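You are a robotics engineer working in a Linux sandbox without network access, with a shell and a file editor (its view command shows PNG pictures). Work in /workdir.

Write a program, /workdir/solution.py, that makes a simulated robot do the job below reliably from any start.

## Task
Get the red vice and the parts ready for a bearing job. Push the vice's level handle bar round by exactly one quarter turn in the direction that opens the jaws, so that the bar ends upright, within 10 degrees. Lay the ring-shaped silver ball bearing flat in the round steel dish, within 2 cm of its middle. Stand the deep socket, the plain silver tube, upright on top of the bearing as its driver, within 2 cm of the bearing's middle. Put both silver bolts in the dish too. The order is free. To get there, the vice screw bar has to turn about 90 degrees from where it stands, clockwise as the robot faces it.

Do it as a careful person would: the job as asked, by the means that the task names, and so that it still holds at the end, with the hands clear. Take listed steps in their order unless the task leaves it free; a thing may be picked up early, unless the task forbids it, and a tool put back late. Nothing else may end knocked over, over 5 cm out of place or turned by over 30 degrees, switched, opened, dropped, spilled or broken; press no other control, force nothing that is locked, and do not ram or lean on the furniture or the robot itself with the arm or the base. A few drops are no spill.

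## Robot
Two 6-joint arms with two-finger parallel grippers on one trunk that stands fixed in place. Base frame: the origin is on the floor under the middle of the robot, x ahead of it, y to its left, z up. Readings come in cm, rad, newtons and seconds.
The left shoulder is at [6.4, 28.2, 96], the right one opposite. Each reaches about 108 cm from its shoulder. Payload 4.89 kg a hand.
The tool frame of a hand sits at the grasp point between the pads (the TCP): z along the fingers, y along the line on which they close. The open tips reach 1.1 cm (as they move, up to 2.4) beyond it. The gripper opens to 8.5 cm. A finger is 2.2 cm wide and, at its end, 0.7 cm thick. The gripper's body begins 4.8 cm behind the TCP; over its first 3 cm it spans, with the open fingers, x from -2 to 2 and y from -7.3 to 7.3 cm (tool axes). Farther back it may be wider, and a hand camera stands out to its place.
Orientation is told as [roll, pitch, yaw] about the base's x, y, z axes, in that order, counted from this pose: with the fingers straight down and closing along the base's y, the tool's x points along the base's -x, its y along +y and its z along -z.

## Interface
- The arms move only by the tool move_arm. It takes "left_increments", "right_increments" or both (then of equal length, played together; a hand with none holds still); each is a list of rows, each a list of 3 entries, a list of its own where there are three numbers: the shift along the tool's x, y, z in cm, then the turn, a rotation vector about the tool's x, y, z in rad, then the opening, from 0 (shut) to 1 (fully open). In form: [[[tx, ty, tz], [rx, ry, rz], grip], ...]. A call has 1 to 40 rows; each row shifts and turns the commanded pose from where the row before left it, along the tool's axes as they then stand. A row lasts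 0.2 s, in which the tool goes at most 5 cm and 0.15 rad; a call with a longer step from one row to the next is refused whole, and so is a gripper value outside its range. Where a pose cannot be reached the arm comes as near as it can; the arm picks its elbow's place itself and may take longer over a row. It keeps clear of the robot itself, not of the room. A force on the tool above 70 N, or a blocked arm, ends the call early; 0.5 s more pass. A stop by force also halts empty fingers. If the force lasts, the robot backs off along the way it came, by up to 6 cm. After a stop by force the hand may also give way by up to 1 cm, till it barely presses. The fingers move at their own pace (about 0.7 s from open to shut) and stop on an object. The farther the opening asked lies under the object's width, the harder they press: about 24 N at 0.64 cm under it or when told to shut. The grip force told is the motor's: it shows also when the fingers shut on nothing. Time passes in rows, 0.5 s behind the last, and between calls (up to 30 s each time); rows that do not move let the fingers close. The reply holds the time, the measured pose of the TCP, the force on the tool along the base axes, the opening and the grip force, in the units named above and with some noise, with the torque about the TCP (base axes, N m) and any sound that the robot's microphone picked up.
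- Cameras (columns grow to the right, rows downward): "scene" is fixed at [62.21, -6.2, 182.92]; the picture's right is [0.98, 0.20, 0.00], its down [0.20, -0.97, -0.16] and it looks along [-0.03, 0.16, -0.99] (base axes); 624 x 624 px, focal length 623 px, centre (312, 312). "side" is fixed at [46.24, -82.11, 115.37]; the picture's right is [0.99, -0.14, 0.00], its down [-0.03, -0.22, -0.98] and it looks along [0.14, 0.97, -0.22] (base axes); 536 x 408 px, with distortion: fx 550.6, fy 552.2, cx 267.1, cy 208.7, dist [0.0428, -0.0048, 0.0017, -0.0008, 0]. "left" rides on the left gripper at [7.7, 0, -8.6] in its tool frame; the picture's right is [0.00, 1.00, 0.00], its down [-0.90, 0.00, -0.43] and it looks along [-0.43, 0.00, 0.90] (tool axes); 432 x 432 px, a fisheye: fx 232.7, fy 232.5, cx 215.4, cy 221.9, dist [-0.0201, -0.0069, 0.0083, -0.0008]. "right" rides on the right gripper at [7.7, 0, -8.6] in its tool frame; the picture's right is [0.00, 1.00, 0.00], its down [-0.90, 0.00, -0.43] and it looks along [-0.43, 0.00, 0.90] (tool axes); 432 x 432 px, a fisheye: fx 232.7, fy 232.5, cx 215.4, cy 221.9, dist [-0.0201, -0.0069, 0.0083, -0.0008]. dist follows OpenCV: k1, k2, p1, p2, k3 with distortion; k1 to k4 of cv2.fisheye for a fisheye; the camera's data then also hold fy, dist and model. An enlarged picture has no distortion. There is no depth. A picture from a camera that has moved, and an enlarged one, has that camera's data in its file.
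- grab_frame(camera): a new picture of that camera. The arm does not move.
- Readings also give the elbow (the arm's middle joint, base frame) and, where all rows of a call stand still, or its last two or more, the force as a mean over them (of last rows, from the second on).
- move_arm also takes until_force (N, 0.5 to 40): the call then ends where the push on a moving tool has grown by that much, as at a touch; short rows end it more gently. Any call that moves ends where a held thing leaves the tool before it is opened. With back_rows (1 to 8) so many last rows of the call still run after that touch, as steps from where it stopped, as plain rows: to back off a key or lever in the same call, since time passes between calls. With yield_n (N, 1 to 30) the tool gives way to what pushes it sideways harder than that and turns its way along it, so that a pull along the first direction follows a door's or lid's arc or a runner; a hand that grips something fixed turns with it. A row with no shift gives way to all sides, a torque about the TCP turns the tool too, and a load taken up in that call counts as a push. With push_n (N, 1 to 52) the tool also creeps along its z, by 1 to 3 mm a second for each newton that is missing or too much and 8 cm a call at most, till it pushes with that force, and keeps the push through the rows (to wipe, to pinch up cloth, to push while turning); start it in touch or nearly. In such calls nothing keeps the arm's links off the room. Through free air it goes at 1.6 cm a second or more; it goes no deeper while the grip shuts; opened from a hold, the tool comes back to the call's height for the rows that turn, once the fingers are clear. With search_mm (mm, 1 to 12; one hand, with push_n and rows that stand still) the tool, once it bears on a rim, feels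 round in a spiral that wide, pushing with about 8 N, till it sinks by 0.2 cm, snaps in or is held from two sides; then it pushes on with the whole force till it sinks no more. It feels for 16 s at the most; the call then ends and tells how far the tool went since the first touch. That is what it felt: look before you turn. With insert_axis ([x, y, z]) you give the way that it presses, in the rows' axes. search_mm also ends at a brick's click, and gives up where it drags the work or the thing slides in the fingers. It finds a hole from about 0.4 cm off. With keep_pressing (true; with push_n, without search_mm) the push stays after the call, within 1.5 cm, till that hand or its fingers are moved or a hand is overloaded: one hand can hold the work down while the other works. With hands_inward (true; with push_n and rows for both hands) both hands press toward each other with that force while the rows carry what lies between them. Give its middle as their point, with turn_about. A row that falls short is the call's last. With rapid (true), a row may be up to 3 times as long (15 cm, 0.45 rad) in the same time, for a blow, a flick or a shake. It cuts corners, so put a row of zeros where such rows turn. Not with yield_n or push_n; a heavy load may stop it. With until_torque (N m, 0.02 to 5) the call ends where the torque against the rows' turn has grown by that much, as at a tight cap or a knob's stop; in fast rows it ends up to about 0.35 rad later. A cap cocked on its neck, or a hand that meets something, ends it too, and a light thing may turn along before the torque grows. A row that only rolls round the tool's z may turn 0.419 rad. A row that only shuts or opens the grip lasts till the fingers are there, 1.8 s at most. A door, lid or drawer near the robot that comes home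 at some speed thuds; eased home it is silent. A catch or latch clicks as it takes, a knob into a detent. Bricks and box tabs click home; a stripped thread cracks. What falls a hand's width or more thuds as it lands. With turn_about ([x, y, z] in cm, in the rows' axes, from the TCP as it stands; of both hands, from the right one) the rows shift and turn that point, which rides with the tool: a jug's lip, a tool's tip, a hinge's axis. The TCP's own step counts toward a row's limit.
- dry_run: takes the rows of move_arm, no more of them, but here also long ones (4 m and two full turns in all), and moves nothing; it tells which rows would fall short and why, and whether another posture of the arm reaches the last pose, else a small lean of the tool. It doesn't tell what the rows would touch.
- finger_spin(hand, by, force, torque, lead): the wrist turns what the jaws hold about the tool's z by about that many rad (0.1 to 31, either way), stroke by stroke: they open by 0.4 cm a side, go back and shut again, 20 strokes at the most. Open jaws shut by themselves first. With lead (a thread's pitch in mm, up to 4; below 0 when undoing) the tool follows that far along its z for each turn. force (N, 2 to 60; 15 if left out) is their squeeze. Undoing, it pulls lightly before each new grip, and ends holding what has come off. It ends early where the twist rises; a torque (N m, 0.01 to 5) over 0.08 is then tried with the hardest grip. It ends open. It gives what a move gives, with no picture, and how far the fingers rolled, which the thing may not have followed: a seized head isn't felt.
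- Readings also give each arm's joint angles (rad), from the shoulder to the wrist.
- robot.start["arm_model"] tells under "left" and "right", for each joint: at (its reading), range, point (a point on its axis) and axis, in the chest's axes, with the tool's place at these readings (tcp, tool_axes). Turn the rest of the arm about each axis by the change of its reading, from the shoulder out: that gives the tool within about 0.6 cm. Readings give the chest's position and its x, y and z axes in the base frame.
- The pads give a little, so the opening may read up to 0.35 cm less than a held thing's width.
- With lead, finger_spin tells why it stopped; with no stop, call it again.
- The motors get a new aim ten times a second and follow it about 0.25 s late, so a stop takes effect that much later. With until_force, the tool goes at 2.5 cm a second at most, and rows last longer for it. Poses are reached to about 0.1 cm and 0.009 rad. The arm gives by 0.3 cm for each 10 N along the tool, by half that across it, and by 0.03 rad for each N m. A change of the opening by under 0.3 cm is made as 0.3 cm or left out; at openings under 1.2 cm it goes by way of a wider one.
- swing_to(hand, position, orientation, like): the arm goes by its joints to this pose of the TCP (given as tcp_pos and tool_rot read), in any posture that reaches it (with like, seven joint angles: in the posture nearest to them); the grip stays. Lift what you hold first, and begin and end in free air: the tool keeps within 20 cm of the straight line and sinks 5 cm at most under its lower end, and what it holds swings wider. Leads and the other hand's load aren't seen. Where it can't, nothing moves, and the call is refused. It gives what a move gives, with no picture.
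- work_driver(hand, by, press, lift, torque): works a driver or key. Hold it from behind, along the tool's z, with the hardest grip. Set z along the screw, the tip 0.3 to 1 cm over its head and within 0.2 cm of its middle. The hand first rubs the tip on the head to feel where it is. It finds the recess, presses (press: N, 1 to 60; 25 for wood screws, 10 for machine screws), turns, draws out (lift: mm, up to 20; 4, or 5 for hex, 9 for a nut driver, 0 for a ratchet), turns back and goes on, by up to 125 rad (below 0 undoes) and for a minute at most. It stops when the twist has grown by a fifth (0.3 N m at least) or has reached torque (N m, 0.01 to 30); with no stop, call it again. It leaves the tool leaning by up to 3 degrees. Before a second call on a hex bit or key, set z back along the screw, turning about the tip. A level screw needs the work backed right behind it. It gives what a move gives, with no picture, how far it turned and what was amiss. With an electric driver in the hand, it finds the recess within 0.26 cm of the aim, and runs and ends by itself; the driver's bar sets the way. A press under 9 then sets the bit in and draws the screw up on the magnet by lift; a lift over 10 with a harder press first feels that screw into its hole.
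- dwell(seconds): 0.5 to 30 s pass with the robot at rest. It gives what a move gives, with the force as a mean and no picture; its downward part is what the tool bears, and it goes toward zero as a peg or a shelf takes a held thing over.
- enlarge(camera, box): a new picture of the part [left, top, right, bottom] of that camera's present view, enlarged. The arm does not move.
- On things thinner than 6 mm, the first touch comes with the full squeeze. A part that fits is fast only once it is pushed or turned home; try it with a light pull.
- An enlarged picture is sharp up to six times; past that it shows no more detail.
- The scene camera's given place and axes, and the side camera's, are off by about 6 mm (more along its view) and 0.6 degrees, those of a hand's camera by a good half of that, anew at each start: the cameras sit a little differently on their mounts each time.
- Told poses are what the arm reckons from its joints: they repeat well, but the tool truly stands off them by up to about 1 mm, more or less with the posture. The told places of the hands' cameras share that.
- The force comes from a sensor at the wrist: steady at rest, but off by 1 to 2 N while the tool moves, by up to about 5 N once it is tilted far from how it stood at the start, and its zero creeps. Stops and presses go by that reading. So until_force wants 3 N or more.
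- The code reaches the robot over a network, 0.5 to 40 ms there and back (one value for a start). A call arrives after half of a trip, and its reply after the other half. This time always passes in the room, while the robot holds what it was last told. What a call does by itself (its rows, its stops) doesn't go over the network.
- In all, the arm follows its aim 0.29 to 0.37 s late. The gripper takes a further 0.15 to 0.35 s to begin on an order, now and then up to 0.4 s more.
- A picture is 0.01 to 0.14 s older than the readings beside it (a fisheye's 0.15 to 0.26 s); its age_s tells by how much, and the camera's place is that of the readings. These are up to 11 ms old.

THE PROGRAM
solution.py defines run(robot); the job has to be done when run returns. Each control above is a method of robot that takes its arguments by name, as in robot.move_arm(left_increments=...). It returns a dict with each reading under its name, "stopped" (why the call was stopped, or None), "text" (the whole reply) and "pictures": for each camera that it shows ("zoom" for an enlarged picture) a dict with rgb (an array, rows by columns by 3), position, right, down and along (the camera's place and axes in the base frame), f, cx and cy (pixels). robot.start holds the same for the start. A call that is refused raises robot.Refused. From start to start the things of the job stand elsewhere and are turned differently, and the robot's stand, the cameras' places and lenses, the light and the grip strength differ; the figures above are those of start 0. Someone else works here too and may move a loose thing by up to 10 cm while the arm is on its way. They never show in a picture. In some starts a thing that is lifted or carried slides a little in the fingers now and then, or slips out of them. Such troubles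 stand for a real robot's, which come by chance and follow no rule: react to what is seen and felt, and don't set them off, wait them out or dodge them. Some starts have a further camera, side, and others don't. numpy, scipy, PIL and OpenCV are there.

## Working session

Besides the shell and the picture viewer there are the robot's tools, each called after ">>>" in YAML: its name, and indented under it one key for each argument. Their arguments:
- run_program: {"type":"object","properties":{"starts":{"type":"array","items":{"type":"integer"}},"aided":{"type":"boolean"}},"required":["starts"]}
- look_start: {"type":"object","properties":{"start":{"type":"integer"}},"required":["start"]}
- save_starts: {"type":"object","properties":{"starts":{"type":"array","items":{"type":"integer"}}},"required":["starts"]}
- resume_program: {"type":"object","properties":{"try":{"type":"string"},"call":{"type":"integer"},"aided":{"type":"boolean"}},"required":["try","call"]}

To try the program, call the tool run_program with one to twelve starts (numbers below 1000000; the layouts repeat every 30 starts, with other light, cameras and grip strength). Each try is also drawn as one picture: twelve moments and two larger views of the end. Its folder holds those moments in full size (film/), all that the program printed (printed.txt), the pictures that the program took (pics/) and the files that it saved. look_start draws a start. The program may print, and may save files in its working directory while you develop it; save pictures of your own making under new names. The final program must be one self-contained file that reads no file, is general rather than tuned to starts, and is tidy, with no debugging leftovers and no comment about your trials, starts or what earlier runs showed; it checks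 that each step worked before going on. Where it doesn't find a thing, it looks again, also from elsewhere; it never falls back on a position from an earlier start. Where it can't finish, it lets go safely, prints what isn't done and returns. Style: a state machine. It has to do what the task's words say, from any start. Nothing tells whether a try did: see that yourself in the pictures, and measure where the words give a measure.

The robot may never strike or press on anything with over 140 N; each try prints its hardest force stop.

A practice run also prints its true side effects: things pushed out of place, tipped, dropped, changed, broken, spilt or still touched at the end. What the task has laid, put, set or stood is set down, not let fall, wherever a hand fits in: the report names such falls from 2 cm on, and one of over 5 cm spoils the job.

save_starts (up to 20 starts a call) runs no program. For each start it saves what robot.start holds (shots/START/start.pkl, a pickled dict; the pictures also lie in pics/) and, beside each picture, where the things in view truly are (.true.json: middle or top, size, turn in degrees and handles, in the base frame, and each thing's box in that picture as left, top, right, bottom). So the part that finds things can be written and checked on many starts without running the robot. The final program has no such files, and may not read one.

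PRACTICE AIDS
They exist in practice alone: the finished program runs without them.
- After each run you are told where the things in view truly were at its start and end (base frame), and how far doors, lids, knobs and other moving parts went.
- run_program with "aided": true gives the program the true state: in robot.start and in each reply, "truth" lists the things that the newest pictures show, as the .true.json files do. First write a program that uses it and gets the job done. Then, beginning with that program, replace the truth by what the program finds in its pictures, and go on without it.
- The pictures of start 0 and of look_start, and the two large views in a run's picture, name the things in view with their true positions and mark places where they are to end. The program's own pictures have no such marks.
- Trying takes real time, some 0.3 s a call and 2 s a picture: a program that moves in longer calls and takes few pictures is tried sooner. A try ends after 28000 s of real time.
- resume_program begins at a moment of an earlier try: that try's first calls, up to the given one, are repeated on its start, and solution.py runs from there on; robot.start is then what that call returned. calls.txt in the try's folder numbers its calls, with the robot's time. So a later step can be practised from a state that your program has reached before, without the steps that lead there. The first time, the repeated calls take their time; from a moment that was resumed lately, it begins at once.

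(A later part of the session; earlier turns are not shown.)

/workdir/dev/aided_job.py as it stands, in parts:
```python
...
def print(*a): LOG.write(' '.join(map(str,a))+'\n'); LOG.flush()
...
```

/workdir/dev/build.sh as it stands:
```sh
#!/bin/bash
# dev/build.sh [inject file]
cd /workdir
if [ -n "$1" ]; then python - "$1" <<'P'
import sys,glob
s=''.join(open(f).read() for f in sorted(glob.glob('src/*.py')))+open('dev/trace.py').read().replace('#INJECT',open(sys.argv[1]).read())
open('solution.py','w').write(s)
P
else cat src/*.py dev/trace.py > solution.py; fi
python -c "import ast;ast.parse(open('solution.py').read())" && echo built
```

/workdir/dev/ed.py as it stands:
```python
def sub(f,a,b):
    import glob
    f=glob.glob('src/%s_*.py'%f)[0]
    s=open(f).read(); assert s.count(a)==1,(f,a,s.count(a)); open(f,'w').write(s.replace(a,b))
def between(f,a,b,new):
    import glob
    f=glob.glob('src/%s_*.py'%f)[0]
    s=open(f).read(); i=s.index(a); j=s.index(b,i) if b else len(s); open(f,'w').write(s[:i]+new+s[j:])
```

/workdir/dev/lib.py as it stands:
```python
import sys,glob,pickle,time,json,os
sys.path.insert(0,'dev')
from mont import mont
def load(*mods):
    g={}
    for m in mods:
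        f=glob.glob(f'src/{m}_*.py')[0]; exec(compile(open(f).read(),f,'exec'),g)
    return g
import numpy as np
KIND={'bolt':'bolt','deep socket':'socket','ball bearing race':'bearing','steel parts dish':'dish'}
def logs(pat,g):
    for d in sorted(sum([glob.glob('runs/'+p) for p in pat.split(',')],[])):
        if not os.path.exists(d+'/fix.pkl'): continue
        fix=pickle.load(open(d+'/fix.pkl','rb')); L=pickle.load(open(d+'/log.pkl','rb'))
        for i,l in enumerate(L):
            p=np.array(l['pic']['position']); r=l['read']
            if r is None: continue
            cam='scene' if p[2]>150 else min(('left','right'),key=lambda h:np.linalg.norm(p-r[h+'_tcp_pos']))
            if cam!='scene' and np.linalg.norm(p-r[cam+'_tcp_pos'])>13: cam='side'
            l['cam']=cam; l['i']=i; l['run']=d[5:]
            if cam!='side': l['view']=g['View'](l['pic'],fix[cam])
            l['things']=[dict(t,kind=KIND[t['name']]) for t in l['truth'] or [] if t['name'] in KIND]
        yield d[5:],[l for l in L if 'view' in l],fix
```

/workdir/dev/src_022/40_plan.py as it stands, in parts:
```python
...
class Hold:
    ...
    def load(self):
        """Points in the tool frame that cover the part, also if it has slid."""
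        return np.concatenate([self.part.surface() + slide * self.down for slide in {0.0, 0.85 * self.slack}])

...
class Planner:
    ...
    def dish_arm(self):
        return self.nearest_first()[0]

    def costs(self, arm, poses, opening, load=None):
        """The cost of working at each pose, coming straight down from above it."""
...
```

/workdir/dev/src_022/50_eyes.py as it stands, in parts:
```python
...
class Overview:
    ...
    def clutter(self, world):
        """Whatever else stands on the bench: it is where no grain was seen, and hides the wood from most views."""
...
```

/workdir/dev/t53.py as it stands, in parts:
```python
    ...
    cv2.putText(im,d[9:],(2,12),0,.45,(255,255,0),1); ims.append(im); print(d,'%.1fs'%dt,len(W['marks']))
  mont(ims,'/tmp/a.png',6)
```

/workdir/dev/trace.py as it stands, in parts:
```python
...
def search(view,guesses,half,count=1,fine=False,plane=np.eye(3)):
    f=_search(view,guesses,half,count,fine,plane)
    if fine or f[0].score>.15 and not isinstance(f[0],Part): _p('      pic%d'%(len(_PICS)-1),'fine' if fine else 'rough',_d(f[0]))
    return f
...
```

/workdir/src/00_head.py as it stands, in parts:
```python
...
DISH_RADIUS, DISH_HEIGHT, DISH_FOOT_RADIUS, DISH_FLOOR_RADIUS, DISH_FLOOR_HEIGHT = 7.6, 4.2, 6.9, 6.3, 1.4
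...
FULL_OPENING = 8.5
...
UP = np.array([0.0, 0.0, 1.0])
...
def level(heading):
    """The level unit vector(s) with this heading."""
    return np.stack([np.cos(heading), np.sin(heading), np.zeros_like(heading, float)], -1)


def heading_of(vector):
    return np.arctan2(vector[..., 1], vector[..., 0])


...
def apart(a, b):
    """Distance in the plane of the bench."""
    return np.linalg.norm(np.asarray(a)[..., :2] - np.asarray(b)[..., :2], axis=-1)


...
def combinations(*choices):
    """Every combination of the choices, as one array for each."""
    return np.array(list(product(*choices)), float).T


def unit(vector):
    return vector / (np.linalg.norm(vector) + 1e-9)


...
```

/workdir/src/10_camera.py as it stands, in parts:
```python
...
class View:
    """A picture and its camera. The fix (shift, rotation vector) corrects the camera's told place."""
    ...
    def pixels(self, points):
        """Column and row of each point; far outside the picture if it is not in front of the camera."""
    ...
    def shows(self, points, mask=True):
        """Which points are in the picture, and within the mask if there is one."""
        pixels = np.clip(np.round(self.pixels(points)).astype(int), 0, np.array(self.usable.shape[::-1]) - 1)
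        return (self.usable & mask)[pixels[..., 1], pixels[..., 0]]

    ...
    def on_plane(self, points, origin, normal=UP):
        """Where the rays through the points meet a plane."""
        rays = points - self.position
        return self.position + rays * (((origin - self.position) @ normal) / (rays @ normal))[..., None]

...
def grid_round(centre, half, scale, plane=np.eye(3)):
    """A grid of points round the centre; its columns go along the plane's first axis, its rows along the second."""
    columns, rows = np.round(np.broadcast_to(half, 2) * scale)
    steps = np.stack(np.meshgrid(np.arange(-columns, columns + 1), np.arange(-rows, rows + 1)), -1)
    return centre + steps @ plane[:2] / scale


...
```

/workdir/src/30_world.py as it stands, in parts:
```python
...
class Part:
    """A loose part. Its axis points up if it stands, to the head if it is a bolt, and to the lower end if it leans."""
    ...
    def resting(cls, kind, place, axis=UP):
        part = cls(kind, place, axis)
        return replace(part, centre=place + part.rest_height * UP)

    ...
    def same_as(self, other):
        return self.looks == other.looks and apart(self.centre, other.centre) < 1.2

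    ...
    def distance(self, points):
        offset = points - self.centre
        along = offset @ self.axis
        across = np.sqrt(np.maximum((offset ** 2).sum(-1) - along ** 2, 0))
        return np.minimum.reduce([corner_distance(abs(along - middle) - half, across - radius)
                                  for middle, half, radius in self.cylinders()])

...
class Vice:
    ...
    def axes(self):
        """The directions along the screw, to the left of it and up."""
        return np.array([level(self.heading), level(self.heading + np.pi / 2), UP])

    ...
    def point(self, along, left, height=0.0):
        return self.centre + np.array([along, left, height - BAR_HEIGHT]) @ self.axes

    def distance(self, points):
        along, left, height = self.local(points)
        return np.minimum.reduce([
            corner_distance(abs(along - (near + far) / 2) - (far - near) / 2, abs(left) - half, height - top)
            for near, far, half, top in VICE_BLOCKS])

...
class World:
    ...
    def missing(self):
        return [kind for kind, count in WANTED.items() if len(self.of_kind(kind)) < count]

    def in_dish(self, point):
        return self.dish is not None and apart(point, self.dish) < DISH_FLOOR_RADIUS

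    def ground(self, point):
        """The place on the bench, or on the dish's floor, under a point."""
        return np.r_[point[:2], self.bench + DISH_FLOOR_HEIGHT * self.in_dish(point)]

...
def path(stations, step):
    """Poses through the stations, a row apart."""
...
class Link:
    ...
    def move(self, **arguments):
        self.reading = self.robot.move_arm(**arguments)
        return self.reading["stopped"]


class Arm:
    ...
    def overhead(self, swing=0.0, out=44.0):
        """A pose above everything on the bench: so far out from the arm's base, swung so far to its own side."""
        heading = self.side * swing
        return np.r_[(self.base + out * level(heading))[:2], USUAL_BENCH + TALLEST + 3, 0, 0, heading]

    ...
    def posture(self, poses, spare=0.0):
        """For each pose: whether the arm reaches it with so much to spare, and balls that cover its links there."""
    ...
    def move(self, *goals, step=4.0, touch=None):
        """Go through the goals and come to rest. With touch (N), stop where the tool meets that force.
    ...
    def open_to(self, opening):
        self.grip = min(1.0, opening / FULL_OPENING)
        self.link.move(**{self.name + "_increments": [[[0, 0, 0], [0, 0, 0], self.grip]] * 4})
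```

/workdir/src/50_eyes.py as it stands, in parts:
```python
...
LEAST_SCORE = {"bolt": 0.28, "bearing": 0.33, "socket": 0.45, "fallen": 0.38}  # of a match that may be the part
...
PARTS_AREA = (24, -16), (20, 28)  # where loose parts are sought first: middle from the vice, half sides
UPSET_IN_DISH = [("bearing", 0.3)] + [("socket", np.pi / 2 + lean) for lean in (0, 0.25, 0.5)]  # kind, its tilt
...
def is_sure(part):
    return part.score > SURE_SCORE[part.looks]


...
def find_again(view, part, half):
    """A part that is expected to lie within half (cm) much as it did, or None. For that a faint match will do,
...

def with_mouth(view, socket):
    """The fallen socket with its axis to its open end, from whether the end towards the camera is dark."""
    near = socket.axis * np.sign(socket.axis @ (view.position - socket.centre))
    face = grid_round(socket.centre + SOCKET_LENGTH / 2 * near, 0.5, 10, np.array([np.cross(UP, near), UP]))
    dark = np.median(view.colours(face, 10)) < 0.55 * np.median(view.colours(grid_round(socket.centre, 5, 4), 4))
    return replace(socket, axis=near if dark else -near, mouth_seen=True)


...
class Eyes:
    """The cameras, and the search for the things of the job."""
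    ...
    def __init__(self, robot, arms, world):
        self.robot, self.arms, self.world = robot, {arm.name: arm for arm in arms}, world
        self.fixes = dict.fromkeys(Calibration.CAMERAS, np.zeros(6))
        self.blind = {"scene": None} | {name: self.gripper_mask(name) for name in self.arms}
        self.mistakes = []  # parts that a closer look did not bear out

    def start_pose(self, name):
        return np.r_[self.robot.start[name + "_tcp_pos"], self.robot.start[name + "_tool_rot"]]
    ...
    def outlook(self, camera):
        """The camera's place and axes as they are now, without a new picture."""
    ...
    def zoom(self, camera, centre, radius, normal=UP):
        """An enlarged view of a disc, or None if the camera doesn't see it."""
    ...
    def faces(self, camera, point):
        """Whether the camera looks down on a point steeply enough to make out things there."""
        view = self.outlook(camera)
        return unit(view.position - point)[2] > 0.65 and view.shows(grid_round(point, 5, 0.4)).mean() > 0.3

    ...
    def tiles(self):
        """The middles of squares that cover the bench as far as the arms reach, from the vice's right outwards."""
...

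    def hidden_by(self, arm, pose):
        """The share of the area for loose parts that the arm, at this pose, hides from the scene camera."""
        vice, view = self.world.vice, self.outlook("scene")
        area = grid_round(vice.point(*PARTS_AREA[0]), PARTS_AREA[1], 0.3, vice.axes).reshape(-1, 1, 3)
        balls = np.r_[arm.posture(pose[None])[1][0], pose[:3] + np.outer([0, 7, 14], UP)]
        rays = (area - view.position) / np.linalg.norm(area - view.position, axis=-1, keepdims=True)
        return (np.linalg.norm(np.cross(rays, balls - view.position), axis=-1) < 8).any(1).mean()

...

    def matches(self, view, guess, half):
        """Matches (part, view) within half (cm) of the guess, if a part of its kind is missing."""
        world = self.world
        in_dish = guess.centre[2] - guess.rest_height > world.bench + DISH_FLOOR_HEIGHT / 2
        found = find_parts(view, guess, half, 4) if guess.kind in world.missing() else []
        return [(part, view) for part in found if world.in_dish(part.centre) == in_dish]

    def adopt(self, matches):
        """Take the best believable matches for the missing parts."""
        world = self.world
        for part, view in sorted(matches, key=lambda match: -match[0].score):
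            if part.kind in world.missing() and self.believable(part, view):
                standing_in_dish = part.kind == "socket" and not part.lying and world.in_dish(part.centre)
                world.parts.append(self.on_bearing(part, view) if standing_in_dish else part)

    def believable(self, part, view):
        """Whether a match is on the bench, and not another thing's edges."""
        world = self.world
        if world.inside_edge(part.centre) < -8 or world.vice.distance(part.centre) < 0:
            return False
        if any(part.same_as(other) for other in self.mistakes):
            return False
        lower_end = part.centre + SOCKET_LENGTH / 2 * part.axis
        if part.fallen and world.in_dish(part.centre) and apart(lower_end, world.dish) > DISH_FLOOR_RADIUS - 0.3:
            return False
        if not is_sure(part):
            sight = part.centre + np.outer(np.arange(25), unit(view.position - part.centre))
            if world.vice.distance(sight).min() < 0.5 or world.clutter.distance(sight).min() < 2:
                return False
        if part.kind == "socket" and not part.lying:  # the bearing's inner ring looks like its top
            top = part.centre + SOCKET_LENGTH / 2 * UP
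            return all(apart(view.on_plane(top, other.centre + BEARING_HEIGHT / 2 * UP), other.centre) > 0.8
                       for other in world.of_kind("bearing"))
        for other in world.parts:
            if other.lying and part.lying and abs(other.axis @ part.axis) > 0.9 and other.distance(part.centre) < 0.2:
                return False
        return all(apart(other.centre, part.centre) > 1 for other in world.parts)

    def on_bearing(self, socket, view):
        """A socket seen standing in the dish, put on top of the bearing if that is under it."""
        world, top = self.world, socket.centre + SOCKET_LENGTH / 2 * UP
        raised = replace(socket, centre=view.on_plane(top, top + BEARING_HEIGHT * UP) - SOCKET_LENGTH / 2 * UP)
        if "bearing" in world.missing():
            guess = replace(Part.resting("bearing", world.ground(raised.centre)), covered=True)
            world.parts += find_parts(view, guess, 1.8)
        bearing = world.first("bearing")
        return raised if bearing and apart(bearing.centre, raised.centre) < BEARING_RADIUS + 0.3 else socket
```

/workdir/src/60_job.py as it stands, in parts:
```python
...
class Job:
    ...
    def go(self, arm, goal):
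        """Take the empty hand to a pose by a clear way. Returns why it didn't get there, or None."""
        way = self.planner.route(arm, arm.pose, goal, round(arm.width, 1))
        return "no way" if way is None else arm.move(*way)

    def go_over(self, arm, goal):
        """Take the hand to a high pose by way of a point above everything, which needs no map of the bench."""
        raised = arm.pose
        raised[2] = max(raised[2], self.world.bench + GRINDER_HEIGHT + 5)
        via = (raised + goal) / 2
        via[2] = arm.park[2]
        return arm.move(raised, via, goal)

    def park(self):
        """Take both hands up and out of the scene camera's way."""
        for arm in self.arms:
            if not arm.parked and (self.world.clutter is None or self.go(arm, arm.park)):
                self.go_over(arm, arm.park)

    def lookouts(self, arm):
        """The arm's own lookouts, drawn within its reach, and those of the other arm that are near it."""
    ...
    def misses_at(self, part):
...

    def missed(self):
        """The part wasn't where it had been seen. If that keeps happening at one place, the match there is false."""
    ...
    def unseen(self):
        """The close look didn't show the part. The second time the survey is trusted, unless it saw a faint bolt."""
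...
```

```bash
cd /workdir; sed -n '147,$p' runs/028_start112/log.txt | grep -v "^      pic" | cut -c1-330 | tail -n +4| head -30; python - <<'E'
import sys; sys.path.insert(0,'dev')
from env import *
P=pickle.load(open('runs/028_start112/pics.pkl','rb')); ims=[]
for i,p in enumerate(P):
    if i<76 or len(ims)>=8: continue
    v=View(p['pic'],p['fix']); c=np.array([91.3,-40.8,85.])
    if v.shows(c) and np.abs(v.pixels(c)/v.rgb.shape[0]-.5).max()<.2:
        print(i,p['name'],np.round(v.position)); im=cv2.resize(v.rgb,(380,380)); cv2.putText(im,str(i),(5,20),0,.7,(255,255,0),2); ims.append(im)
ims+=[ims[0]*0]*(8-len(ims))
cv2.imwrite('/tmp/a.png',np.vstack([np.hstack(ims[:4]),np.hstack(ims[4:])])[...,::-1])
E
```

```text
survey>choose [466 cpu 152] dish[91.26, -40.62] bearing[91.41, -40.92, 81.97] h0 s0.56 bolt[88.71, -43.07, 82.22] h-43 s0.60 bolt[93.16, -37.62, 82.22] h153 s0.53 socket[87.39, -33.92, 82.97] h0 s0.49
choose>approach [466 cpu 153] right socket[87.39, -33.92, 82.97] h0 s0.49 DISH [87.31, -33.97, 84.56, 0.0, -0.09, 0.52] open 4.2 -> [91.33, -40.96, 87.16, 0.0, -0.09, 0.52] cost 1.7
approach>survey [489 cpu 153] socket[87.39, -33.92, 82.97] h0 s0.49 | truth g race[91.3, -40.7, 82.0] y-45 t0 s dish[91.3, -40.6, 82.1] y-149 t0 socket[91.3, -40.7, 85.6] y19 t0 bolt[93.0, -37.6, 82.3] y-30 t0 bolt[88.8, -43.1, 82.3] y136 t0
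survey>choose [537 cpu 204] dish[91.26, -40.62] bearing[91.46, -40.92, 81.97] h0 s0.56 bolt[88.71, -43.07, 82.22] h-43 s0.59 bolt[93.16, -37.62, 82.22] h153 s0.53 socket~[45.52, -42.28, 81.22] h-43 s0.42
choose>approach [537 cpu 204] right socket~[45.52, -42.28, 81.22] h-43 s0.42 bench [45.43, -42.38, 83.11, 0.07, 0.0, -0.75] open 4.2 -> [47.31, -51.31, 83.11, 0.07, 0.0, -1.79] cost 1.5
approach>survey [557 cpu 204] socket~[45.52, -42.28, 81.22] h-43 s0.42 | truth g race[91.3, -40.7, 82.0] y-45 t0 s dish[91.3, -40.6, 82.1] y-149 t0 socket[91.3, -40.7, 85.6] y19 t0 bolt[93.0, -37.6, 82.3] y-30 t0 bolt[88.8, -43.1, 82.3] y136 t0
survey>choose [604 cpu 253] dish[91.26, -40.62] bearing[91.46, -40.92, 81.97] h0 s0.56 bolt[88.71, -43.07, 82.22] h-43 s0.59 bolt[93.16, -37.62, 82.22] h153 s0.53 socket~[45.62, -42.28, 81.22] h-43 s0.39
choose>approach [604 cpu 253] right socket~[45.62, -42.28, 81.22] h-43 s0.39 bench [45.53, -42.38, 83.11, -0.07, 0.0, 2.39] open 4.2 -> [49.31, -49.31, 83.11, -0.07, 0.0, 1.4] cost 1.8
approach>grasp [626 cpu 254] socket~[45.62, -42.28, 81.22] h-43 s0.39 | truth g race[91.3, -40.7, 82.0] y-45 t0 s dish[91.3, -40.6, 82.1] y-149 t0 socket[91.3, -40.7, 85.6] y19 t0 bolt[93.0, -37.6, 82.3] y-30 t0 bolt[88.8, -43.1, 82.3] y136 t0
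grasp>survey [638 cpu 254] w 4.15
survey>choose [686 cpu 303] dish[91.26, -40.62] bearing[91.41, -40.92, 81.97] h0 s0.56 bolt[88.71, -43.07, 82.22] h-43 s0.60 bolt[93.16, -37.62, 82.22] h153 s0.53 socket~[45.52, -42.28, 81.22] h-43 s0.40
choose>approach [686 cpu 304] right socket~[45.52, -42.28, 81.22] h-43 s0.40 bench [45.82, -42.78, 83.31, 0.07, 0.26, -0.75] open 4.2 -> [49.19, -49.86, 83.31, 0.07, 0.26, -1.74] cost 2.0
approach>grasp [706 cpu 304] socket~[45.52, -42.28, 81.22] h-43 s0.40 | truth g race[91.3, -40.7, 82.0] y-45 t0 s dish[91.3, -40.6, 82.1] y-149 t0 socket[91.3, -40.7, 85.6] y19 t0 bolt[93.0, -37.6, 82.3] y-30 t0 bolt[88.8, -43.1, 82.3] y136 t0
grasp>survey [718 cpu 304] w 4.25
survey>choose [754 cpu 337] dish[91.26, -40.62] bearing[91.41, -40.92, 81.97] h0 s0.56 bolt[88.71, -43.07, 82.22] h-43 s0.59 bolt[93.16, -37.62, 82.22] h153 s0.53 socket~[45.52, -42.18, 81.22] h-43 s0.40
choose>approach [754 cpu 338] right socket~[45.52, -42.18, 81.22] h-43 s0.40 bench [44.27, -41.21, 83.2, 0.07, -0.09, -0.75] open 4.2 -> [45.74, -51.79, 83.2, 0.07, -0.09, -1.85] cost 3.0
approach>grasp [772 cpu 338] socket~[45.52, -42.18, 81.22] h-43 s0.40 | truth g race[91.3, -40.7, 82.0] y-45 t0 s dish[91.3, -40.6, 82.1] y-149 t0 socket[91.3, -40.7, 85.6] y19 t0 bolt[93.0, -37.6, 82.3] y-30 t0 bolt[88.8, -43.1, 82.3] y136 t0
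grasp>survey [784 cpu 338] w 4.22
survey>choose [838 cpu 386] dish[91.26, -40.62] bearing[91.41, -40.92, 81.97] h0 s0.56 bolt[88.71, -43.07, 82.22] h-43 s0.59 bolt[93.16, -37.62, 82.22] h153 s0.53 socket[87.39, -33.92, 82.97] h0 s0.50
choose>approach [838 cpu 386] right socket[87.39, -33.92, 82.97] h0 s0.50 DISH [87.39, -33.92, 84.57, 0.0, 0.0, 0.26] open 4.2 -> [91.41, -40.92, 87.17, 0.0, 0.0, 0.26] cost 1.8
approach>grasp [859 cpu 387] socket[87.39, -33.92, 82.97] h0 s0.50 | truth g race[91.3, -40.7, 82.0] y-45 t0 s dish[91.3, -40.6, 82.1] y-149 t0 socket[91.3, -40.7, 85.6] y19 t0 bolt[93.0, -37.6, 82.3] y-30 t0 bolt[88.8, -43.1, 82.3] y136 t0
grasp>survey [871 cpu 387] w 4.25
survey>choose [928 cpu 429] dish[89.61, -40.52] bearing[89.06, -40.97, 81.97] h0 s0.63 bolt[85.86, -42.07, 82.22] h-65 s0.59 bolt[92.06, -38.47, 82.22] h130 s0.52 socket[88.77, -40.86, 85.57] h0 s0.83
choose>finish [928 cpu 429] 
finish>None [933 cpu 429] 
76 survey_scene [ 82. -34. 188.]
77 survey_scene [ 82. -34. 188.]
117 survey_scene [ 82. -34. 188.]
118 survey_scene [ 82. -34. 188.]
150 survey_scene [ 82. -34. 188.]
151 survey_scene [ 82. -34. 188.]
183 survey_scene [ 82. -34. 188.]
184 survey_scene [ 82. -34. 188.]
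```

View /tmp/a.png

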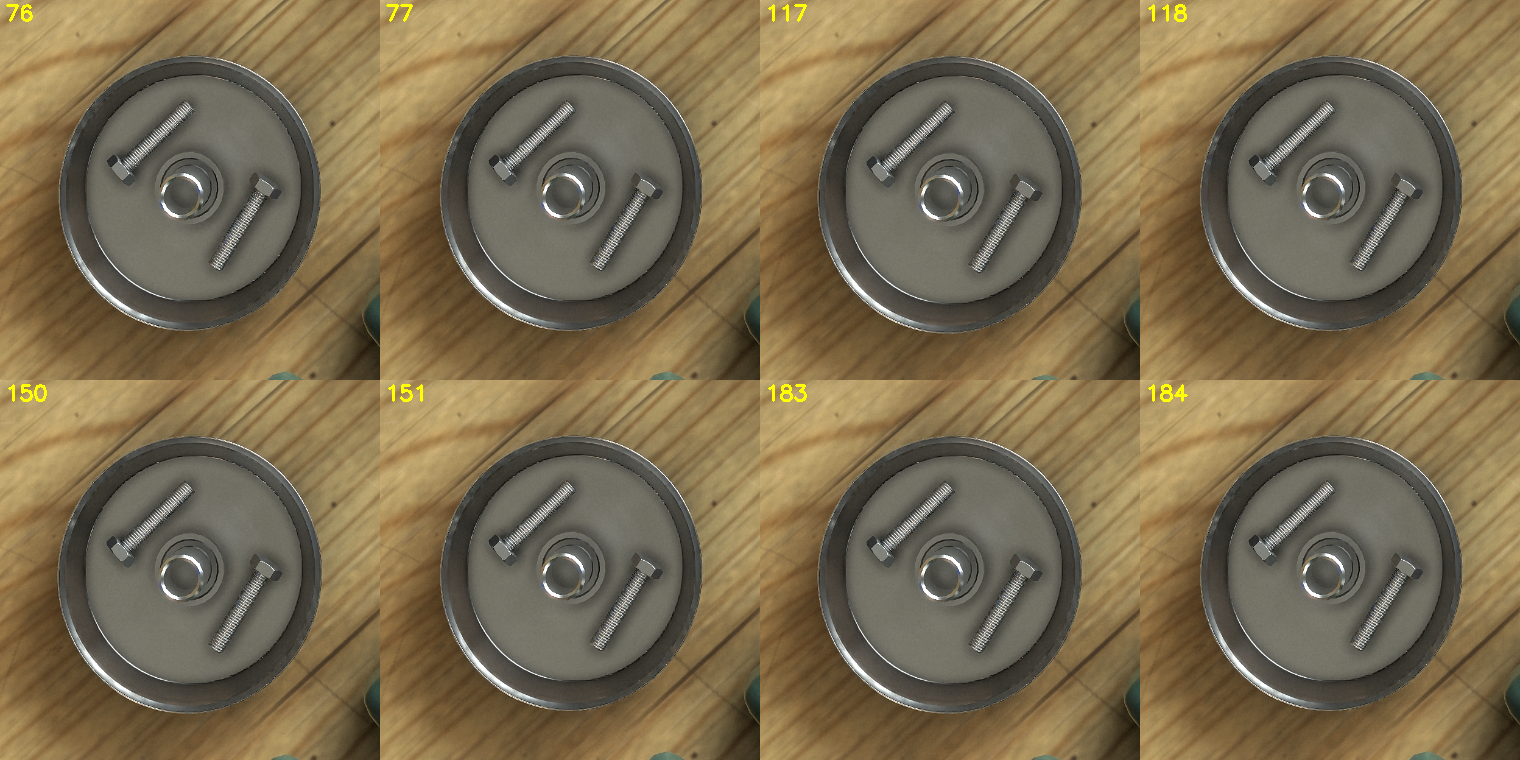

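```bash
cd /workdir; python - <<'E'
import glob,re,numpy as np,collections
C=collections.defaultdict(list)
for f in sorted(glob.glob('runs/*/log.txt')):
    prev=None
    for l in open(f):
        if l.startswith('choose>approach'): prev=re.search(r'(left|right) ([a-z~]+)\[(.*?)\] h-?\d+ s([\d.]+)',l)
        if l.startswith('approach>') and prev and 'truth' in l:
            m=re.search(r'\] ([a-z~]+)\[(.*?)\] h-?\d+ s([\d.]+) \| truth(.*)',l)
            if not m or not m.group(4).strip(): continue
            kind=prev.group(2); c=np.array(eval(prev.group(3)))
            name={'bolt':'bolt','bearing':'race','socket':'socket','socket~':'socket'}[kind]
            T=[np.array(eval(t)) for t in re.findall(name+r'\[(.*?)\]',m.group(4))]
            true=any(np.linalg.norm(t-c)<1.5 for t in T)
            nxt=l.split()[0].split('>')[1]
            res='choose' if nxt=='choose' else 'unseen' if (m.group(2),m.group(3))==(prev.group(3),prev.group(4)) else 'seen'
            C[kind,true,res].append((float(prev.group(4)),f.split('/')[1],c[2]))
for k in sorted(C): a=C[k]; print(k,len(a),np.percentile([x[0] for x in a],[0,10,50,100]).round(2),[(x[1],x[0],float(x[2])) for x in a[:7]] if k[2]=='unseen' and k[1] else '')
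E
```

```text
('bearing', True, 'seen') 127 [0.56 0.74 0.81 0.87] 
('bolt', False, 'unseen') 23 [0.28 0.29 0.31 0.57] 
('bolt', True, 'choose') 1 [0.46 0.46 0.46 0.46] 
('bolt', True, 'seen') 202 [0.37 0.46 0.56 0.68] 
('bolt', True, 'unseen') 20 [0.34 0.37 0.5  0.58] [('011_start31', 0.51, 80.93), ('011_start31', 0.51, 80.93), ('011_start31', 0.51, 80.93), ('011_start31', 0.51, 80.93), ('012_start15', 0.48, 80.83), ('012_start17', 0.42, 82.25), ('012_start31', 0.49, 80.92)]
('socket', False, 'choose') 2 [0.52 0.53 0.58 0.65] 
('socket', False, 'unseen') 11 [0.3  0.49 0.52 0.56] 
('socket', True, 'seen') 74 [0.65 0.7  0.76 0.83] 
('socket~', False, 'choose') 58 [0.24 0.29 0.4  0.65] 
('socket~', False, 'seen') 20 [0.26 0.35 0.38 0.64] 
('socket~', False, 'unseen') 22 [0.28 0.29 0.32 0.48] 
('socket~', True, 'choose') 14 [0.42 0.43 0.5  0.68] 
('socket~', True, 'seen') 27 [0.28 0.35 0.49 0.77] 
('socket~', True, 'unseen') 19 [0.44 0.57 0.63 0.79] [('016_start63', 0.63, 82.62), ('016_start63', 0.63, 82.62), ('016_start63', 0.64, 82.62), ('016_start63', 0.63, 82.62), ('016_start64', 0.78, 82.64), ('016_start64', 0.79, 82.64), ('016_start64', 0.79, 82.64)]
```

```bash
cd /workdir; cat > /tmp/e.py <<'E'
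import sys; sys.path.insert(0,'dev')
from ed import *
between('60','    def viewpoints(self):','    # States: getting to know','''    def dish_lookout(self, arm):
        """A free pose from which the hand's camera looks into the dish at a slant."""
        height, turn = combinations([17, 21, 25], [0, -0.5, 0.5, -1, 1])
        yaw = heading_of(self.world.dish - arm.base) + turn
        places = self.world.dish + height[:, None] * (UP - 0.4 * level(yaw))
        poses = np.c_[places, np.zeros(len(yaw)), np.full(len(yaw), -0.2), yaw]
        return poses[np.argmin(self.planner.costs(arm, poses, FULL_OPENING) + 0.01 * height)]

    def viewpoints(self):
        """The names of cameras that stand ready to look at the bench: the scene's, a hand's over the dish once the
        bench is mapped, then each hand's at its lookouts."""
        self.park()
        yield "scene"
        if self.world.clutter is not None:
            arm = self.planner.dish_arm()
            arm.open_to(FULL_OPENING)
            if not self.go(arm, self.dish_lookout(arm)):
                yield arm.name
            self.park()
        for arm in self.arms:
            arm.open_to(FULL_OPENING)
            for pose in self.lookouts(arm):
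                if not (self.go_over(arm, pose) if arm.parked else arm.move(pose)):
                    yield arm.name
            self.park()

''')
between('60','    def unseen(self):','    def still_held','''    def unseen(self):
        """The close look didn't show the part. The second time, trust a clear match of the survey, but no faint one."""
        part = self.move.part
        if self.misses_at(part):
            if is_sure(part):
                return self.grasp
            self.eyes.mistakes.append(part)
        return self.missed()

''')
E
python /tmp/e.py; cat dev/t53.py | head -30; cat > dev/t59.py <<'E'
# hand-camera matches on the bench: true / false, and what the scene tiles of the same survey show there
import sys; sys.path.insert(0,'dev')
from env import *
cv2.setNumThreads(1)
def mid(v,z=81):
    h,w=v.rgb.shape[:2]; p=v.picture
    return v.on_plane(v.position+v.axes[2]+v.axes[0]*(w/2-p['cx'])/p['f']+v.axes[1]*(h/2-p['cy'])/p['f'],z*UP)
for f in sorted(glob.glob('runs/%s/pics.pkl'%sys.argv[1])):
    if not any(re.match(r' +pic',l) for l in open(f.replace('pics.pkl','log.txt'))): continue
    P=pickle.load(open(f,'rb')); done=set()
    for l in open(f.replace('pics.pkl','log.txt')):
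        m=re.match(r' +pic(\d+) fine ([a-z~]+)(\[.*\]) h(-?\d+) s([\d.]+)',l)
        if not m: continue
        i,k,c,h,s=int(m[1]),m[2],np.array(eval(m[3])),np.radians(int(m[4])),float(m[5])
        if not P[i]['name'] in('survey_left','survey_right') or not P[i].get('truth'): continue
        part=Part(k.strip('~'),c,level(h) if k in('bolt','socket~') else UP,s)
        if s<LEAST_SCORE[part.looks] or c[2]-part.rest_height>80.6: continue
        key=(k,tuple(np.round(c/1.5)))
        if key in done: continue
        done.add(key)
        j=i
        while P[j]['cam']!='scene': j-=1
        V=[]
        while P[j]['name']=='survey_scene': V.append(View(P[j]['pic'],P[j]['fix'])); j-=1
        V=[v for v in V if v.picture['f']>900 and v.shows(c)]
        v=min(V,key=lambda v:apart(mid(v),c),default=None)
        a=find_again(v,part,.6)
        true=any(KIND.get(t['name'])==part.kind and np.linalg.norm(np.array(t['centre'])-c)<1.2 for t in P[i]['truth'])
        print(f.split('/')[1],k,true,c.round(0),s,'scene',None if v is None else round(float(a.score),2) if a else 0,flush=True)
E
sed -i 's/^import sys; sys.path/import re,sys; sys.path/' dev/t59.py; timeout 550 python dev/t59.py '0[12][6-9]*' > /tmp/o59.txt; python - <<'E'
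import collections,numpy as np
C=collections.defaultdict(list)
for l in open('/tmp/o59.txt'):
    w=l.split(); C[w[1],w[2]].append((float(w[-3]),w[-1]))
for k,a in C.items(): print(k,len(a),'hand',np.percentile([x[0] for x in a],[0,50,90,100]).round(2),'scene none/0/pos',sum(x[1]=='None' for x in a),sum(x[1]=='0' for x in a),sorted(float(x[1]) for x in a if x[1] not in('None','0')))
E
```

```text
import sys,re; sys.path.insert(0,'dev')
from env import *
def rebuild(d):
    W=pickle.load(open(d+'/world.pkl','rb'))
    if 'vice' in W: vice,dish=Vice(*W['vice']),W['dish']
    else: vice=None
    l=[x for x in open(d+'/log.txt') if x.startswith(('find_vice','map_bench'))][0]
    if vice is None: vice=Vice(np.array(eval(re.search(r'vice(\[[^\]]*\]) h',l).group(1))),np.radians(float(re.search(r' h(\S+)',l).group(1))))
    dish=np.array(eval(re.search(r'dish (\[.*?\])',l).group(1)))
    w=World(W['bench'],cv2.convexHull(W['marks'][:,:2].astype(np.float32))[:,0],vice,None,dish)
    class R: start=pickle.load(open('shots/0/start.pkl','rb'))
    def blind(c):
        if c=='scene': return None
        p=dict(R.start['pictures'][c]); pic=[p2 for c2,p2 in W['shots'] if c2==c]
        if not pic: return None
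        for k in ('f','fy','cx','cy','dist','rgb'): p[k]=pic[0][k]
        class R2: start=dict(R.start,pictures={c:p})
        e=Eyes.__new__(Eyes); e.robot=R2; return e.gripper_mask(c)
    B={c:blind(c) for c in ('scene','left','right')}
    views=[View(p,W['fixes'][c],B[c]) for c,p in W['shots']]
    t0=time.time(); w.clutter=map_clutter(w,views,W['marks']); return w,views,W,time.time()-t0
if __name__=='__main__':
  ims=[]
  for d in sum([sorted(glob.glob('runs/'+p)) for p in sys.argv[1].split(',')],[]):
    w,views,W,dt=rebuild(d); S=3
    g=grid_round(w.vice.point(38,8),(48,58),S,w.vice.axes)
    im=(views[0].colours(g,S)*views[0].shows(g)[...,None]).astype(np.uint8).copy()
    for z,col in ((3,(255,255,255)),(12,(0,255,255)),(20,(0,255,0)),(35,(255,0,255))):
        m=(w.clutter.distance(g+z*UP)<0.01).astype(np.uint8)
        cv2.drawContours(im,cv2.findContours(m,cv2.RETR_LIST,cv2.CHAIN_APPROX_NONE)[0],-1,col,1)
('bolt', 'False') 27 hand [0.28 0.31 0.37 0.4 ] scene none/0/pos 0 23 [0.21, 0.28, 0.32, 0.36]
('socket~', 'False') 19 hand [0.38 0.42 0.47 0.49] scene none/0/pos 0 18 [0.23]
('socket', 'False') 4 hand [0.45 0.46 0.48 0.49] scene none/0/pos 0 4 []
('bearing', 'False') 6 hand [0.33 0.36 0.39 0.39] scene none/0/pos 0 5 [0.33]
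```

```bash
cd /workdir; cat > /tmp/e.py <<'E'
import sys; sys.path.insert(0,'dev')
from ed import *
sub('50','''        self.mistakes = []  # parts that a closer look did not bear out
''','''        self.mistakes = []  # parts that a closer look did not bear out
        self.overviews = []  # (view, place) of the scene camera's latest search for parts
''')
between('50','    def hidden_by(self','    def matches(self','''    def hidden_by(self, arm, pose, points):
        """The share of the points that the arm, at this pose, hides from the scene camera."""
        eye = self.outlook("scene").position
        balls = np.r_[arm.posture(pose[None])[1][0], pose[:3] + np.outer([0, 7, 14], UP)]
        rays = np.array([unit(point - eye) for point in points.reshape(-1, 3)])
        return (np.linalg.norm(np.cross(rays[:, None], balls - eye), axis=-1) < 8).any(1).mean()

    def find_missing(self, camera, known):
        """Add missing parts to the world: from the dish, from where they were known and from all over the bench.
        A faint match, or an upset part, counts only if nothing better turns up."""
        world, taken, matches = self.world, [], []
        looks = [(world.ground(world.dish), DISH_FLOOR_RADIUS - 0.5)]
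        looks += [(world.ground(part.centre), 5) for part in known if not world.in_dish(part.centre)]
        looks += [(tile, self.TILE + 0.5) for tile in self.tiles()]
        if camera == "scene":
            self.overviews = taken
        for place, half in looks:
            view = world.missing() and self.faces(camera, place) and self.zoom(camera, place + UP, 1.3 * half + 3)
            if view:
                taken.append((view, place, half))
                for kind, axis in (("bearing", UP), ("socket", UP), ("bolt", level(0))):
                    matches += self.matches(view, Part.resting(kind, place, axis), half)
                    self.adopt([(part, seen_in) for part, seen_in in matches if is_sure(part)])
        for view, place, half in taken:
            for kind, tilt in UPSET_IN_DISH if place[2] > world.bench else [("socket", np.pi / 2)]:
                axis = np.array([np.sin(tilt), 0, np.cos(tilt)])
                matches += self.matches(view, Part.resting(kind, place, axis), half)
        expected = [(part, view) for part, view in matches if any(part.same_as(other) for other in known)]
        self.adopt(expected)
        for bolt in known:
            if bolt.kind == "bolt" and bolt.score and "bolt" in world.missing():
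                view = best_view(taken, bolt.centre)
                seen = find_again(view, Part.resting("bolt", world.ground(bolt.centre), bolt.axis), 1.0)
                self.adopt([(seen, view)] if seen else [])
        # From straight above, the socket on the bearing looks like its inner ring: the next camera has to tell.
        unclear = {part.kind for part, _ in expected if part.kind == "socket" and is_sure(part)}
        self.adopt([(part, view) for part, view in matches if part.kind not in unclear])

''')
sub('50','''        self.overviews = []  # (view, place) of the scene camera's latest search for parts
''','''        self.overviews = []  # (view, place, half side) of the scene camera's latest search for parts
''')
sub('50','''def with_mouth(view, socket):''','''def best_view(looks, point):
    """Of the looks (view, place, half side), the view that has the point best in its middle; None if none has it."""
    views = [(apart(place, point) / half, view) for view, place, half in looks if view.shows(point)]
    return min(views, key=lambda entry: entry[0])[1] if views else None


def with_mouth(view, socket):''')
sub('50','''        if not is_sure(part):
            sight = part.centre + np.outer(np.arange(25), unit(view.position - part.centre))
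            if world.vice.distance(sight).min() < 0.5 or world.clutter.distance(sight).min() < 2:
                return False
''','''        if not part.lying and 0 < apart(part.centre, world.dish) - DISH_FLOOR_RADIUS < 0.6 + part.width / 2:
            return False
        if not is_sure(part):
            sight = line_of_sight(view, part.centre)
            if world.vice.distance(sight).min() < 0.5 or world.clutter.distance(sight).min() < 2 or self.belied(part):
                return False
''')
sub('50','''    def on_bearing(self, socket, view):''','''    def belied(self, part):
        """Whether the scene camera had a free view of a match's place, and showed no trace of a part there."""
        view = best_view(self.overviews, part.centre)
        return (view is not None and self.world.distance(line_of_sight(view, part.centre)).min() > 1.5
                and not any(self.hidden_by(arm, arm.park, part.centre) for arm in self.arms.values())
                and find_again(view, part, 0.6) is None)

    def on_bearing(self, socket, view):''')
sub('50','''def with_mouth(view, socket):''','''def line_of_sight(view, point):
    return point + np.outer(np.arange(25), unit(view.position - point))


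def with_mouth(view, socket):''')
sub('60','''        for arm in self.arms:
            arm.park = min((arm.overhead(swing, out) for swing, out in product((0, 0.35, 0.7), (44, 34))),
                           key=lambda pose: self.eyes.hidden_by(arm, pose) + 0.001 * apart(pose, arm.overhead()))
''','''        area = grid_round(self.world.vice.point(*PARTS_AREA[0]), PARTS_AREA[1], 0.3, self.world.vice.axes)
        for arm in self.arms:
            arm.park = min((arm.overhead(swing, out) for swing, out in product((0, 0.35, 0.7), (44, 34))),
                           key=lambda pose: self.eyes.hidden_by(arm, pose, area) + 0.001 * apart(pose, arm.overhead()))
''')
E
python /tmp/e.py; cat > dev/inj_top.py <<'E'
_bel=Eyes.believable
def _b(self,part,view):
    if part.kind=='socket' and not part.lying and self.world.in_dish(part.centre) and view.position[2]>150: return False
    return _bel(self,part,view)
Eyes.believable=_b
E
dev/build.sh dev/inj_top.py
```

```text
built
```

>>> run_program:
  starts: [112,113,135,126]
  aided: true

```text
start 112: the program ran to its end; ended at 369 s after 188 calls; force stops 0; side effects: none; picture: runs/029_start112/film.png
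truly, at the start (base frame, cm): vice screw bar middle [50.9, -26.9, 84.6], turned to 0.0 degrees (shut 0.0, open 200.0); ball bearing race middle [48.9, -61.8, 80.6], turned -136.0 degrees; steel parts dish middle [89.6, -41.6, 82.1], turned -148.0 degrees; deep socket middle [58.7, -64.8, 83.0], turned 19.0 degrees; bolt middle [63.9, -58.7, 80.9], turned -68.0 degrees; bolt middle [36.7, -58.2, 80.9], turned 133.0 degrees; vice jaw middle [56.2, -32.1, 87.0], slid to 0.0 (shut 0.0, open 8.0); bench grinder plug middle [70.2, -21.5, 88.5], turned 45.0 degrees
truly, at the end (base frame, cm): vice screw bar middle [50.8, -26.8, 84.6], turned to 89.0 degrees (shut 0.0, open 200.0); ball bearing race middle [89.6, -41.8, 82.0], turned -76.0 degrees; steel parts dish middle [89.6, -41.6, 82.1], turned -148.0 degrees; deep socket middle [89.6, -41.7, 85.6], turned 19.0 degrees; bolt middle [86.4, -43.4, 82.3], turned -61.0 degrees; bolt middle [92.4, -39.1, 82.3], turned 134.0 degrees; vice jaw middle [56.1, -32.0, 87.0], slid to 0.15 (shut 0.0, open 8.0)
truly, parts that move: vice screw bar turns from 0 (shut) to 200 (open) degrees: 0 at the start, 0 to 89 on the way, 89 at the end; vice jaw slides from 0 (shut) to 80 (open) mm: 0 at the start, 0 to 1.5 on the way, 1.5 at the end; bench grinder wheels turns from 0 (shut) to 180 (open) degrees: 0 at the start, 0 to 0 on the way, 0 at the end; shop scale tare button slides from 0 (shut) to 2 (open) mm: -0 at the start, -0 to -0 on the way, -0 at the end
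The job is done.

start 113: the program ran to its end; ended at 498 s after 245 calls; force stops 0; side effects: none; picture: runs/029_start113/film.png
truly, at the start (base frame, cm): vice screw bar middle [72.0, 15.0, 84.6], turned to 0.0 degrees (shut 0.0, open 200.0); ball bearing race middle [68.7, -6.9, 80.6], turned -175.0 degrees; steel parts dish middle [80.3, -17.6, 82.1], turned -93.0 degrees; deep socket middle [51.8, 0.6, 83.0], turned -162.0 degrees; bolt middle [33.9, -21.5, 80.9], turned 51.0 degrees; bolt middle [45.2, 1.4, 80.9], turned -168.0 degrees; shop scale tare button middle [64.9, -39.0, 86.4], slid to -0.0 (shut 0.0, open 0.2); vice jaw middle [72.0, 7.5, 87.0], slid to 0.0 (shut 0.0, open 8.0); shop scale middle [50.5, -45.0, 101.0], turned 90.0 degrees; bench grinder plug middle [89.5, 5.2, 88.5], turned 0.0 degrees
truly, at the end (base frame, cm): vice screw bar middle [72.0, 15.2, 84.6], turned to 90.6 degrees (shut 0.0, open 200.0); ball bearing race middle [80.4, -17.6, 82.0], turned 28.0 degrees; steel parts dish middle [80.3, -17.6, 82.1], turned -93.0 degrees; deep socket middle [80.3, -17.3, 85.6], turned -159.0 degrees; bolt middle [80.5, -14.4, 81.9], turned -164.0 degrees; bolt middle [81.3, -21.2, 82.3], turned -170.0 degrees; shop scale middle [50.5, -45.0, 101.0], turned 90.0 degrees; shop scale tare button middle [64.9, -39.0, 86.4], slid to -0.0 (shut 0.0, open 0.2)
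truly, parts that move: vice screw bar turns from 0 (shut) to 200 (open) degrees: 0 at the start, 0 to 90.6 on the way, 90.6 at the end; shop scale tare button slides from 0 (shut) to 2 (open) mm: -0 at the start, -0 to -0 on the way, -0 at the end; vice jaw slides from 0 (shut) to 80 (open) mm: 0 at the start, 0 to 1.5 on the way, 1.5 at the end; bench grinder wheels turns from 0 (shut) to 180 (open) degrees: 0 at the start, 0 to 0 on the way, 0 at the end
The job is done.

start 135: the program ran to its end; ended at 407 s after 195 calls; force stops 0; side effects: none; picture: runs/029_start135/film.png
truly, at the start (base frame, cm): vice screw bar middle [55.0, 7.0, 84.6], turned to 0.0 degrees (shut 0.0, open 200.0); ball bearing race middle [78.2, -14.5, 80.6], turned -104.0 degrees; steel parts dish middle [100.0, 18.7, 82.1], turned -92.0 degrees; deep socket middle [68.4, -5.3, 83.0], turned 121.0 degrees; bolt middle [86.2, -7.9, 80.9], turned -151.0 degrees; bolt middle [95.0, -5.9, 80.9], turned -42.0 degrees; bench grinder plug middle [64.8, 24.5, 88.5], turned 90.0 degrees; vice jaw middle [62.5, 7.0, 87.0], slid to 0.0 (shut 0.0, open 8.0); bench grinder cord middle [71.3, 28.9, 81.2]
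truly, at the end (base frame, cm): vice screw bar middle [54.8, 7.0, 84.6], turned to 90.4 degrees (shut 0.0, open 200.0); ball bearing race middle [99.9, 18.5, 82.0], turned -137.0 degrees; steel parts dish middle [100.0, 18.7, 82.1], turned -92.0 degrees; deep socket middle [99.9, 18.5, 85.6], turned 98.0 degrees; bolt middle [99.2, 23.3, 82.3], turned -173.0 degrees; bolt middle [103.8, 15.5, 82.3], turned 46.0 degrees; bench grinder plug middle [64.8, 24.5, 88.5], turned 90.0 degrees
truly, parts that move: vice screw bar turns from 0 (shut) to 200 (open) degrees: 0 at the start, 0 to 90.4 on the way, 90.4 at the end; vice jaw slides from 0 (shut) to 80 (open) mm: 0 at the start, 0 to 1.5 on the way, 1.5 at the end; bench grinder wheels turns from 0 (shut) to 180 (open) degrees: 0 at the start, 0 to 0 on the way, 0 at the end; shop scale tare button slides from 0 (shut) to 2 (open) mm: -0 at the start, -0 to -0 on the way, -0 at the end
The job is done.

start 126: the program ran to its end; ended at 554 s after 272 calls; force stops 0; side effects: none; picture: runs/029_start126/film.png
truly, at the start (base frame, cm): vice screw bar middle [55.0, 12.0, 84.6], turned to 0.0 degrees (shut 0.0, open 200.0); ball bearing race middle [68.9, 1.2, 80.6], turned -27.0 degrees; steel parts dish middle [86.3, 31.4, 82.1], turned 173.0 degrees; deep socket middle [70.7, -26.6, 83.0], turned -149.0 degrees; bolt middle [89.0, -27.0, 80.9], turned -128.0 degrees; bolt middle [83.7, -19.7, 80.9], turned -45.0 degrees; bench grinder plug middle [64.8, 29.5, 88.5], turned 90.0 degrees; vice jaw middle [62.5, 12.0, 87.0], slid to 0.0 (shut 0.0, open 8.0); bench grinder cord middle [71.3, 33.9, 81.2]
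truly, at the end (base frame, cm): vice screw bar middle [54.8, 12.0, 84.6], turned to 90.0 degrees (shut 0.0, open 200.0); ball bearing race middle [86.5, 31.3, 82.0], turned 17.0 degrees; steel parts dish middle [86.3, 31.4, 82.1], turned 173.0 degrees; deep socket middle [86.4, 31.0, 85.6], turned -44.0 degrees; bolt middle [87.4, 28.1, 82.3], turned -150.0 degrees; bolt middle [83.7, 34.0, 82.3], turned 52.0 degrees; bench grinder plug middle [64.8, 29.5, 88.5], turned 90.0 degrees
truly, parts that move: vice screw bar turns from 0 (shut) to 200 (open) degrees: 0 at the start, 0 to 90 on the way, 90 at the end; vice jaw slides from 0 (shut) to 80 (open) mm: 0 at the start, 0 to 1.5 on the way, 1.5 at the end; bench grinder wheels turns from 0 (shut) to 180 (open) degrees: 0 at the start, 0 to 0 on the way, 0 at the end; shop scale tare button slides from 0 (shut) to 2 (open) mm: -0 at the start, -0 to -0 on the way, -0 at the end
The job is done.
```

```bash
cd /workdir; python dev/brief.py '029_*'; for d in runs/029_*; do tail -n 12 $d/log.txt | cut -c1-250 | grep -v "s0\.[012]" | tail -n 6; done
```

```text
029_start112 cali(80.22) T1.24 feel(79.97) turn_bar>turn_bar | r bolt DISH 1.3 T0.82 | r bolt DISH 1.2 T0.93 | r bearing DISH 0.5 T0.92 | r socket DISH 0.1 T0.96 choose>finish finish>None[368 cpu 79]
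    The job is done.
029_start113 cali(79.99) T1.47 feel(79.97) turn_bar>turn_bar | l bolt DISH 1.8 T0.98 | l bolt DISH 3.0 grasp>survey | l bolt DISH 3.0 <slip> | l bolt DISH 3.0 T1.0 | l bearing DISH 2.1 <slip> | l bearing DISH 2.3 T1.55 | l socket DISH 0.7 T0.95 choose>finish finish>None[498 cpu 122]
    The job is done.
029_start126 cali(80.53) T0.92 feel(79.95) turn_bar>turn_bar | r bolt bench 0.9 T1.94 | l bolt DISH 3.1 T0.7 | l bolt DISH 1.8 grasp>survey | l bolt DISH 1.8 T0.98 | l bearing DISH 1.5 T0.83 | l socket DISH 1.0 T0.82 choose>finish finish>None[554 cpu 205]
    The job is done.
029_start135 cali(80.36) T1.13 feel(79.99) turn_bar>turn_bar | l bolt DISH 4.8 T0.63 | l bolt DISH 6.6 T1.13 | l bearing DISH 3.2 grasp>survey | l bearing DISH 3.2 T0.9 | l socket DISH 2.3 T1.06 choose>finish finish>None[406 cpu 90]
    The job is done.
      pic91 fine socket~[88.16, -13.18, 81.22] h-130 s0.32
      pic92 fine socket[90.94, -41.75, 84.37] h0 s0.73
      pic92 fine socket[85.94, -41.85, 84.37] h0 s0.44
survey>choose [363 cpu 79] dish[89.59, -41.7] bearing[89.64, -41.8, 81.97] h0 s0.58 bolt[92.24, -39.15, 82.22] h-46 s0.59 bolt[86.49, -43.45, 82.22] h119 s0.54 socket[89.68, -41.77, 85.57] h0 s0.73
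choose>finish [363 cpu 79] 
finish>None [368 cpu 79] 
      pic118 fine socket[81.48, -18.2, 84.37] h0 s0.80
      pic118 fine socket[77.73, -15.25, 84.37] h0 s0.51
      pic118 fine socket[78.38, -18.35, 84.37] h0 s0.30
survey>choose [492 cpu 122] dish[80.38, -17.7] bolt[80.43, -14.3, 82.22] h13 s0.50 bolt[81.28, -21.15, 82.22] h9 s0.46 bearing[81.23, -17.65, 82.53] h-126 s0.38 socket[80.54, -17.45, 85.57] h0 s0.80
choose>finish [492 cpu 122] 
finish>None [498 cpu 122] 
      pic155 fine bolt[83.9, 34.31, 82.2] h-127 s0.35
      pic156 fine socket[88.2, 30.76, 84.35] h0 s0.72
      pic156 fine socket[83.1, 31.76, 84.35] h0 s0.45
survey>choose [549 cpu 205] dish[86.55, 31.71] bolt[87.55, 28.31, 82.2] h29 s0.53 bearing[86.8, 30.86, 82.51] h106 s0.39 bolt[83.8, 34.36, 82.2] h-127 s0.36 socket[86.92, 30.97, 85.55] h0 s0.72
choose>finish [549 cpu 205] 
finish>None [554 cpu 205] 
      pic90 fine bearing[99.92, 18.44, 81.99] h0 s0.38
      pic91 fine socket[101.47, 18.09, 84.39] h0 s0.74
      pic91 fine socket[96.27, 19.59, 84.39] h0 s0.36
survey>choose [401 cpu 90] dish[100.02, 18.64] bolt[99.17, 23.24, 82.24] h6 s0.63 bolt[103.77, 15.59, 82.24] h-130 s0.58 bearing[99.92, 18.44, 81.99] h0 s0.38 socket[100.21, 18.42, 85.59] h0 s0.74
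choose>finish [401 cpu 90] 
finish>None [406 cpu 90] 
```

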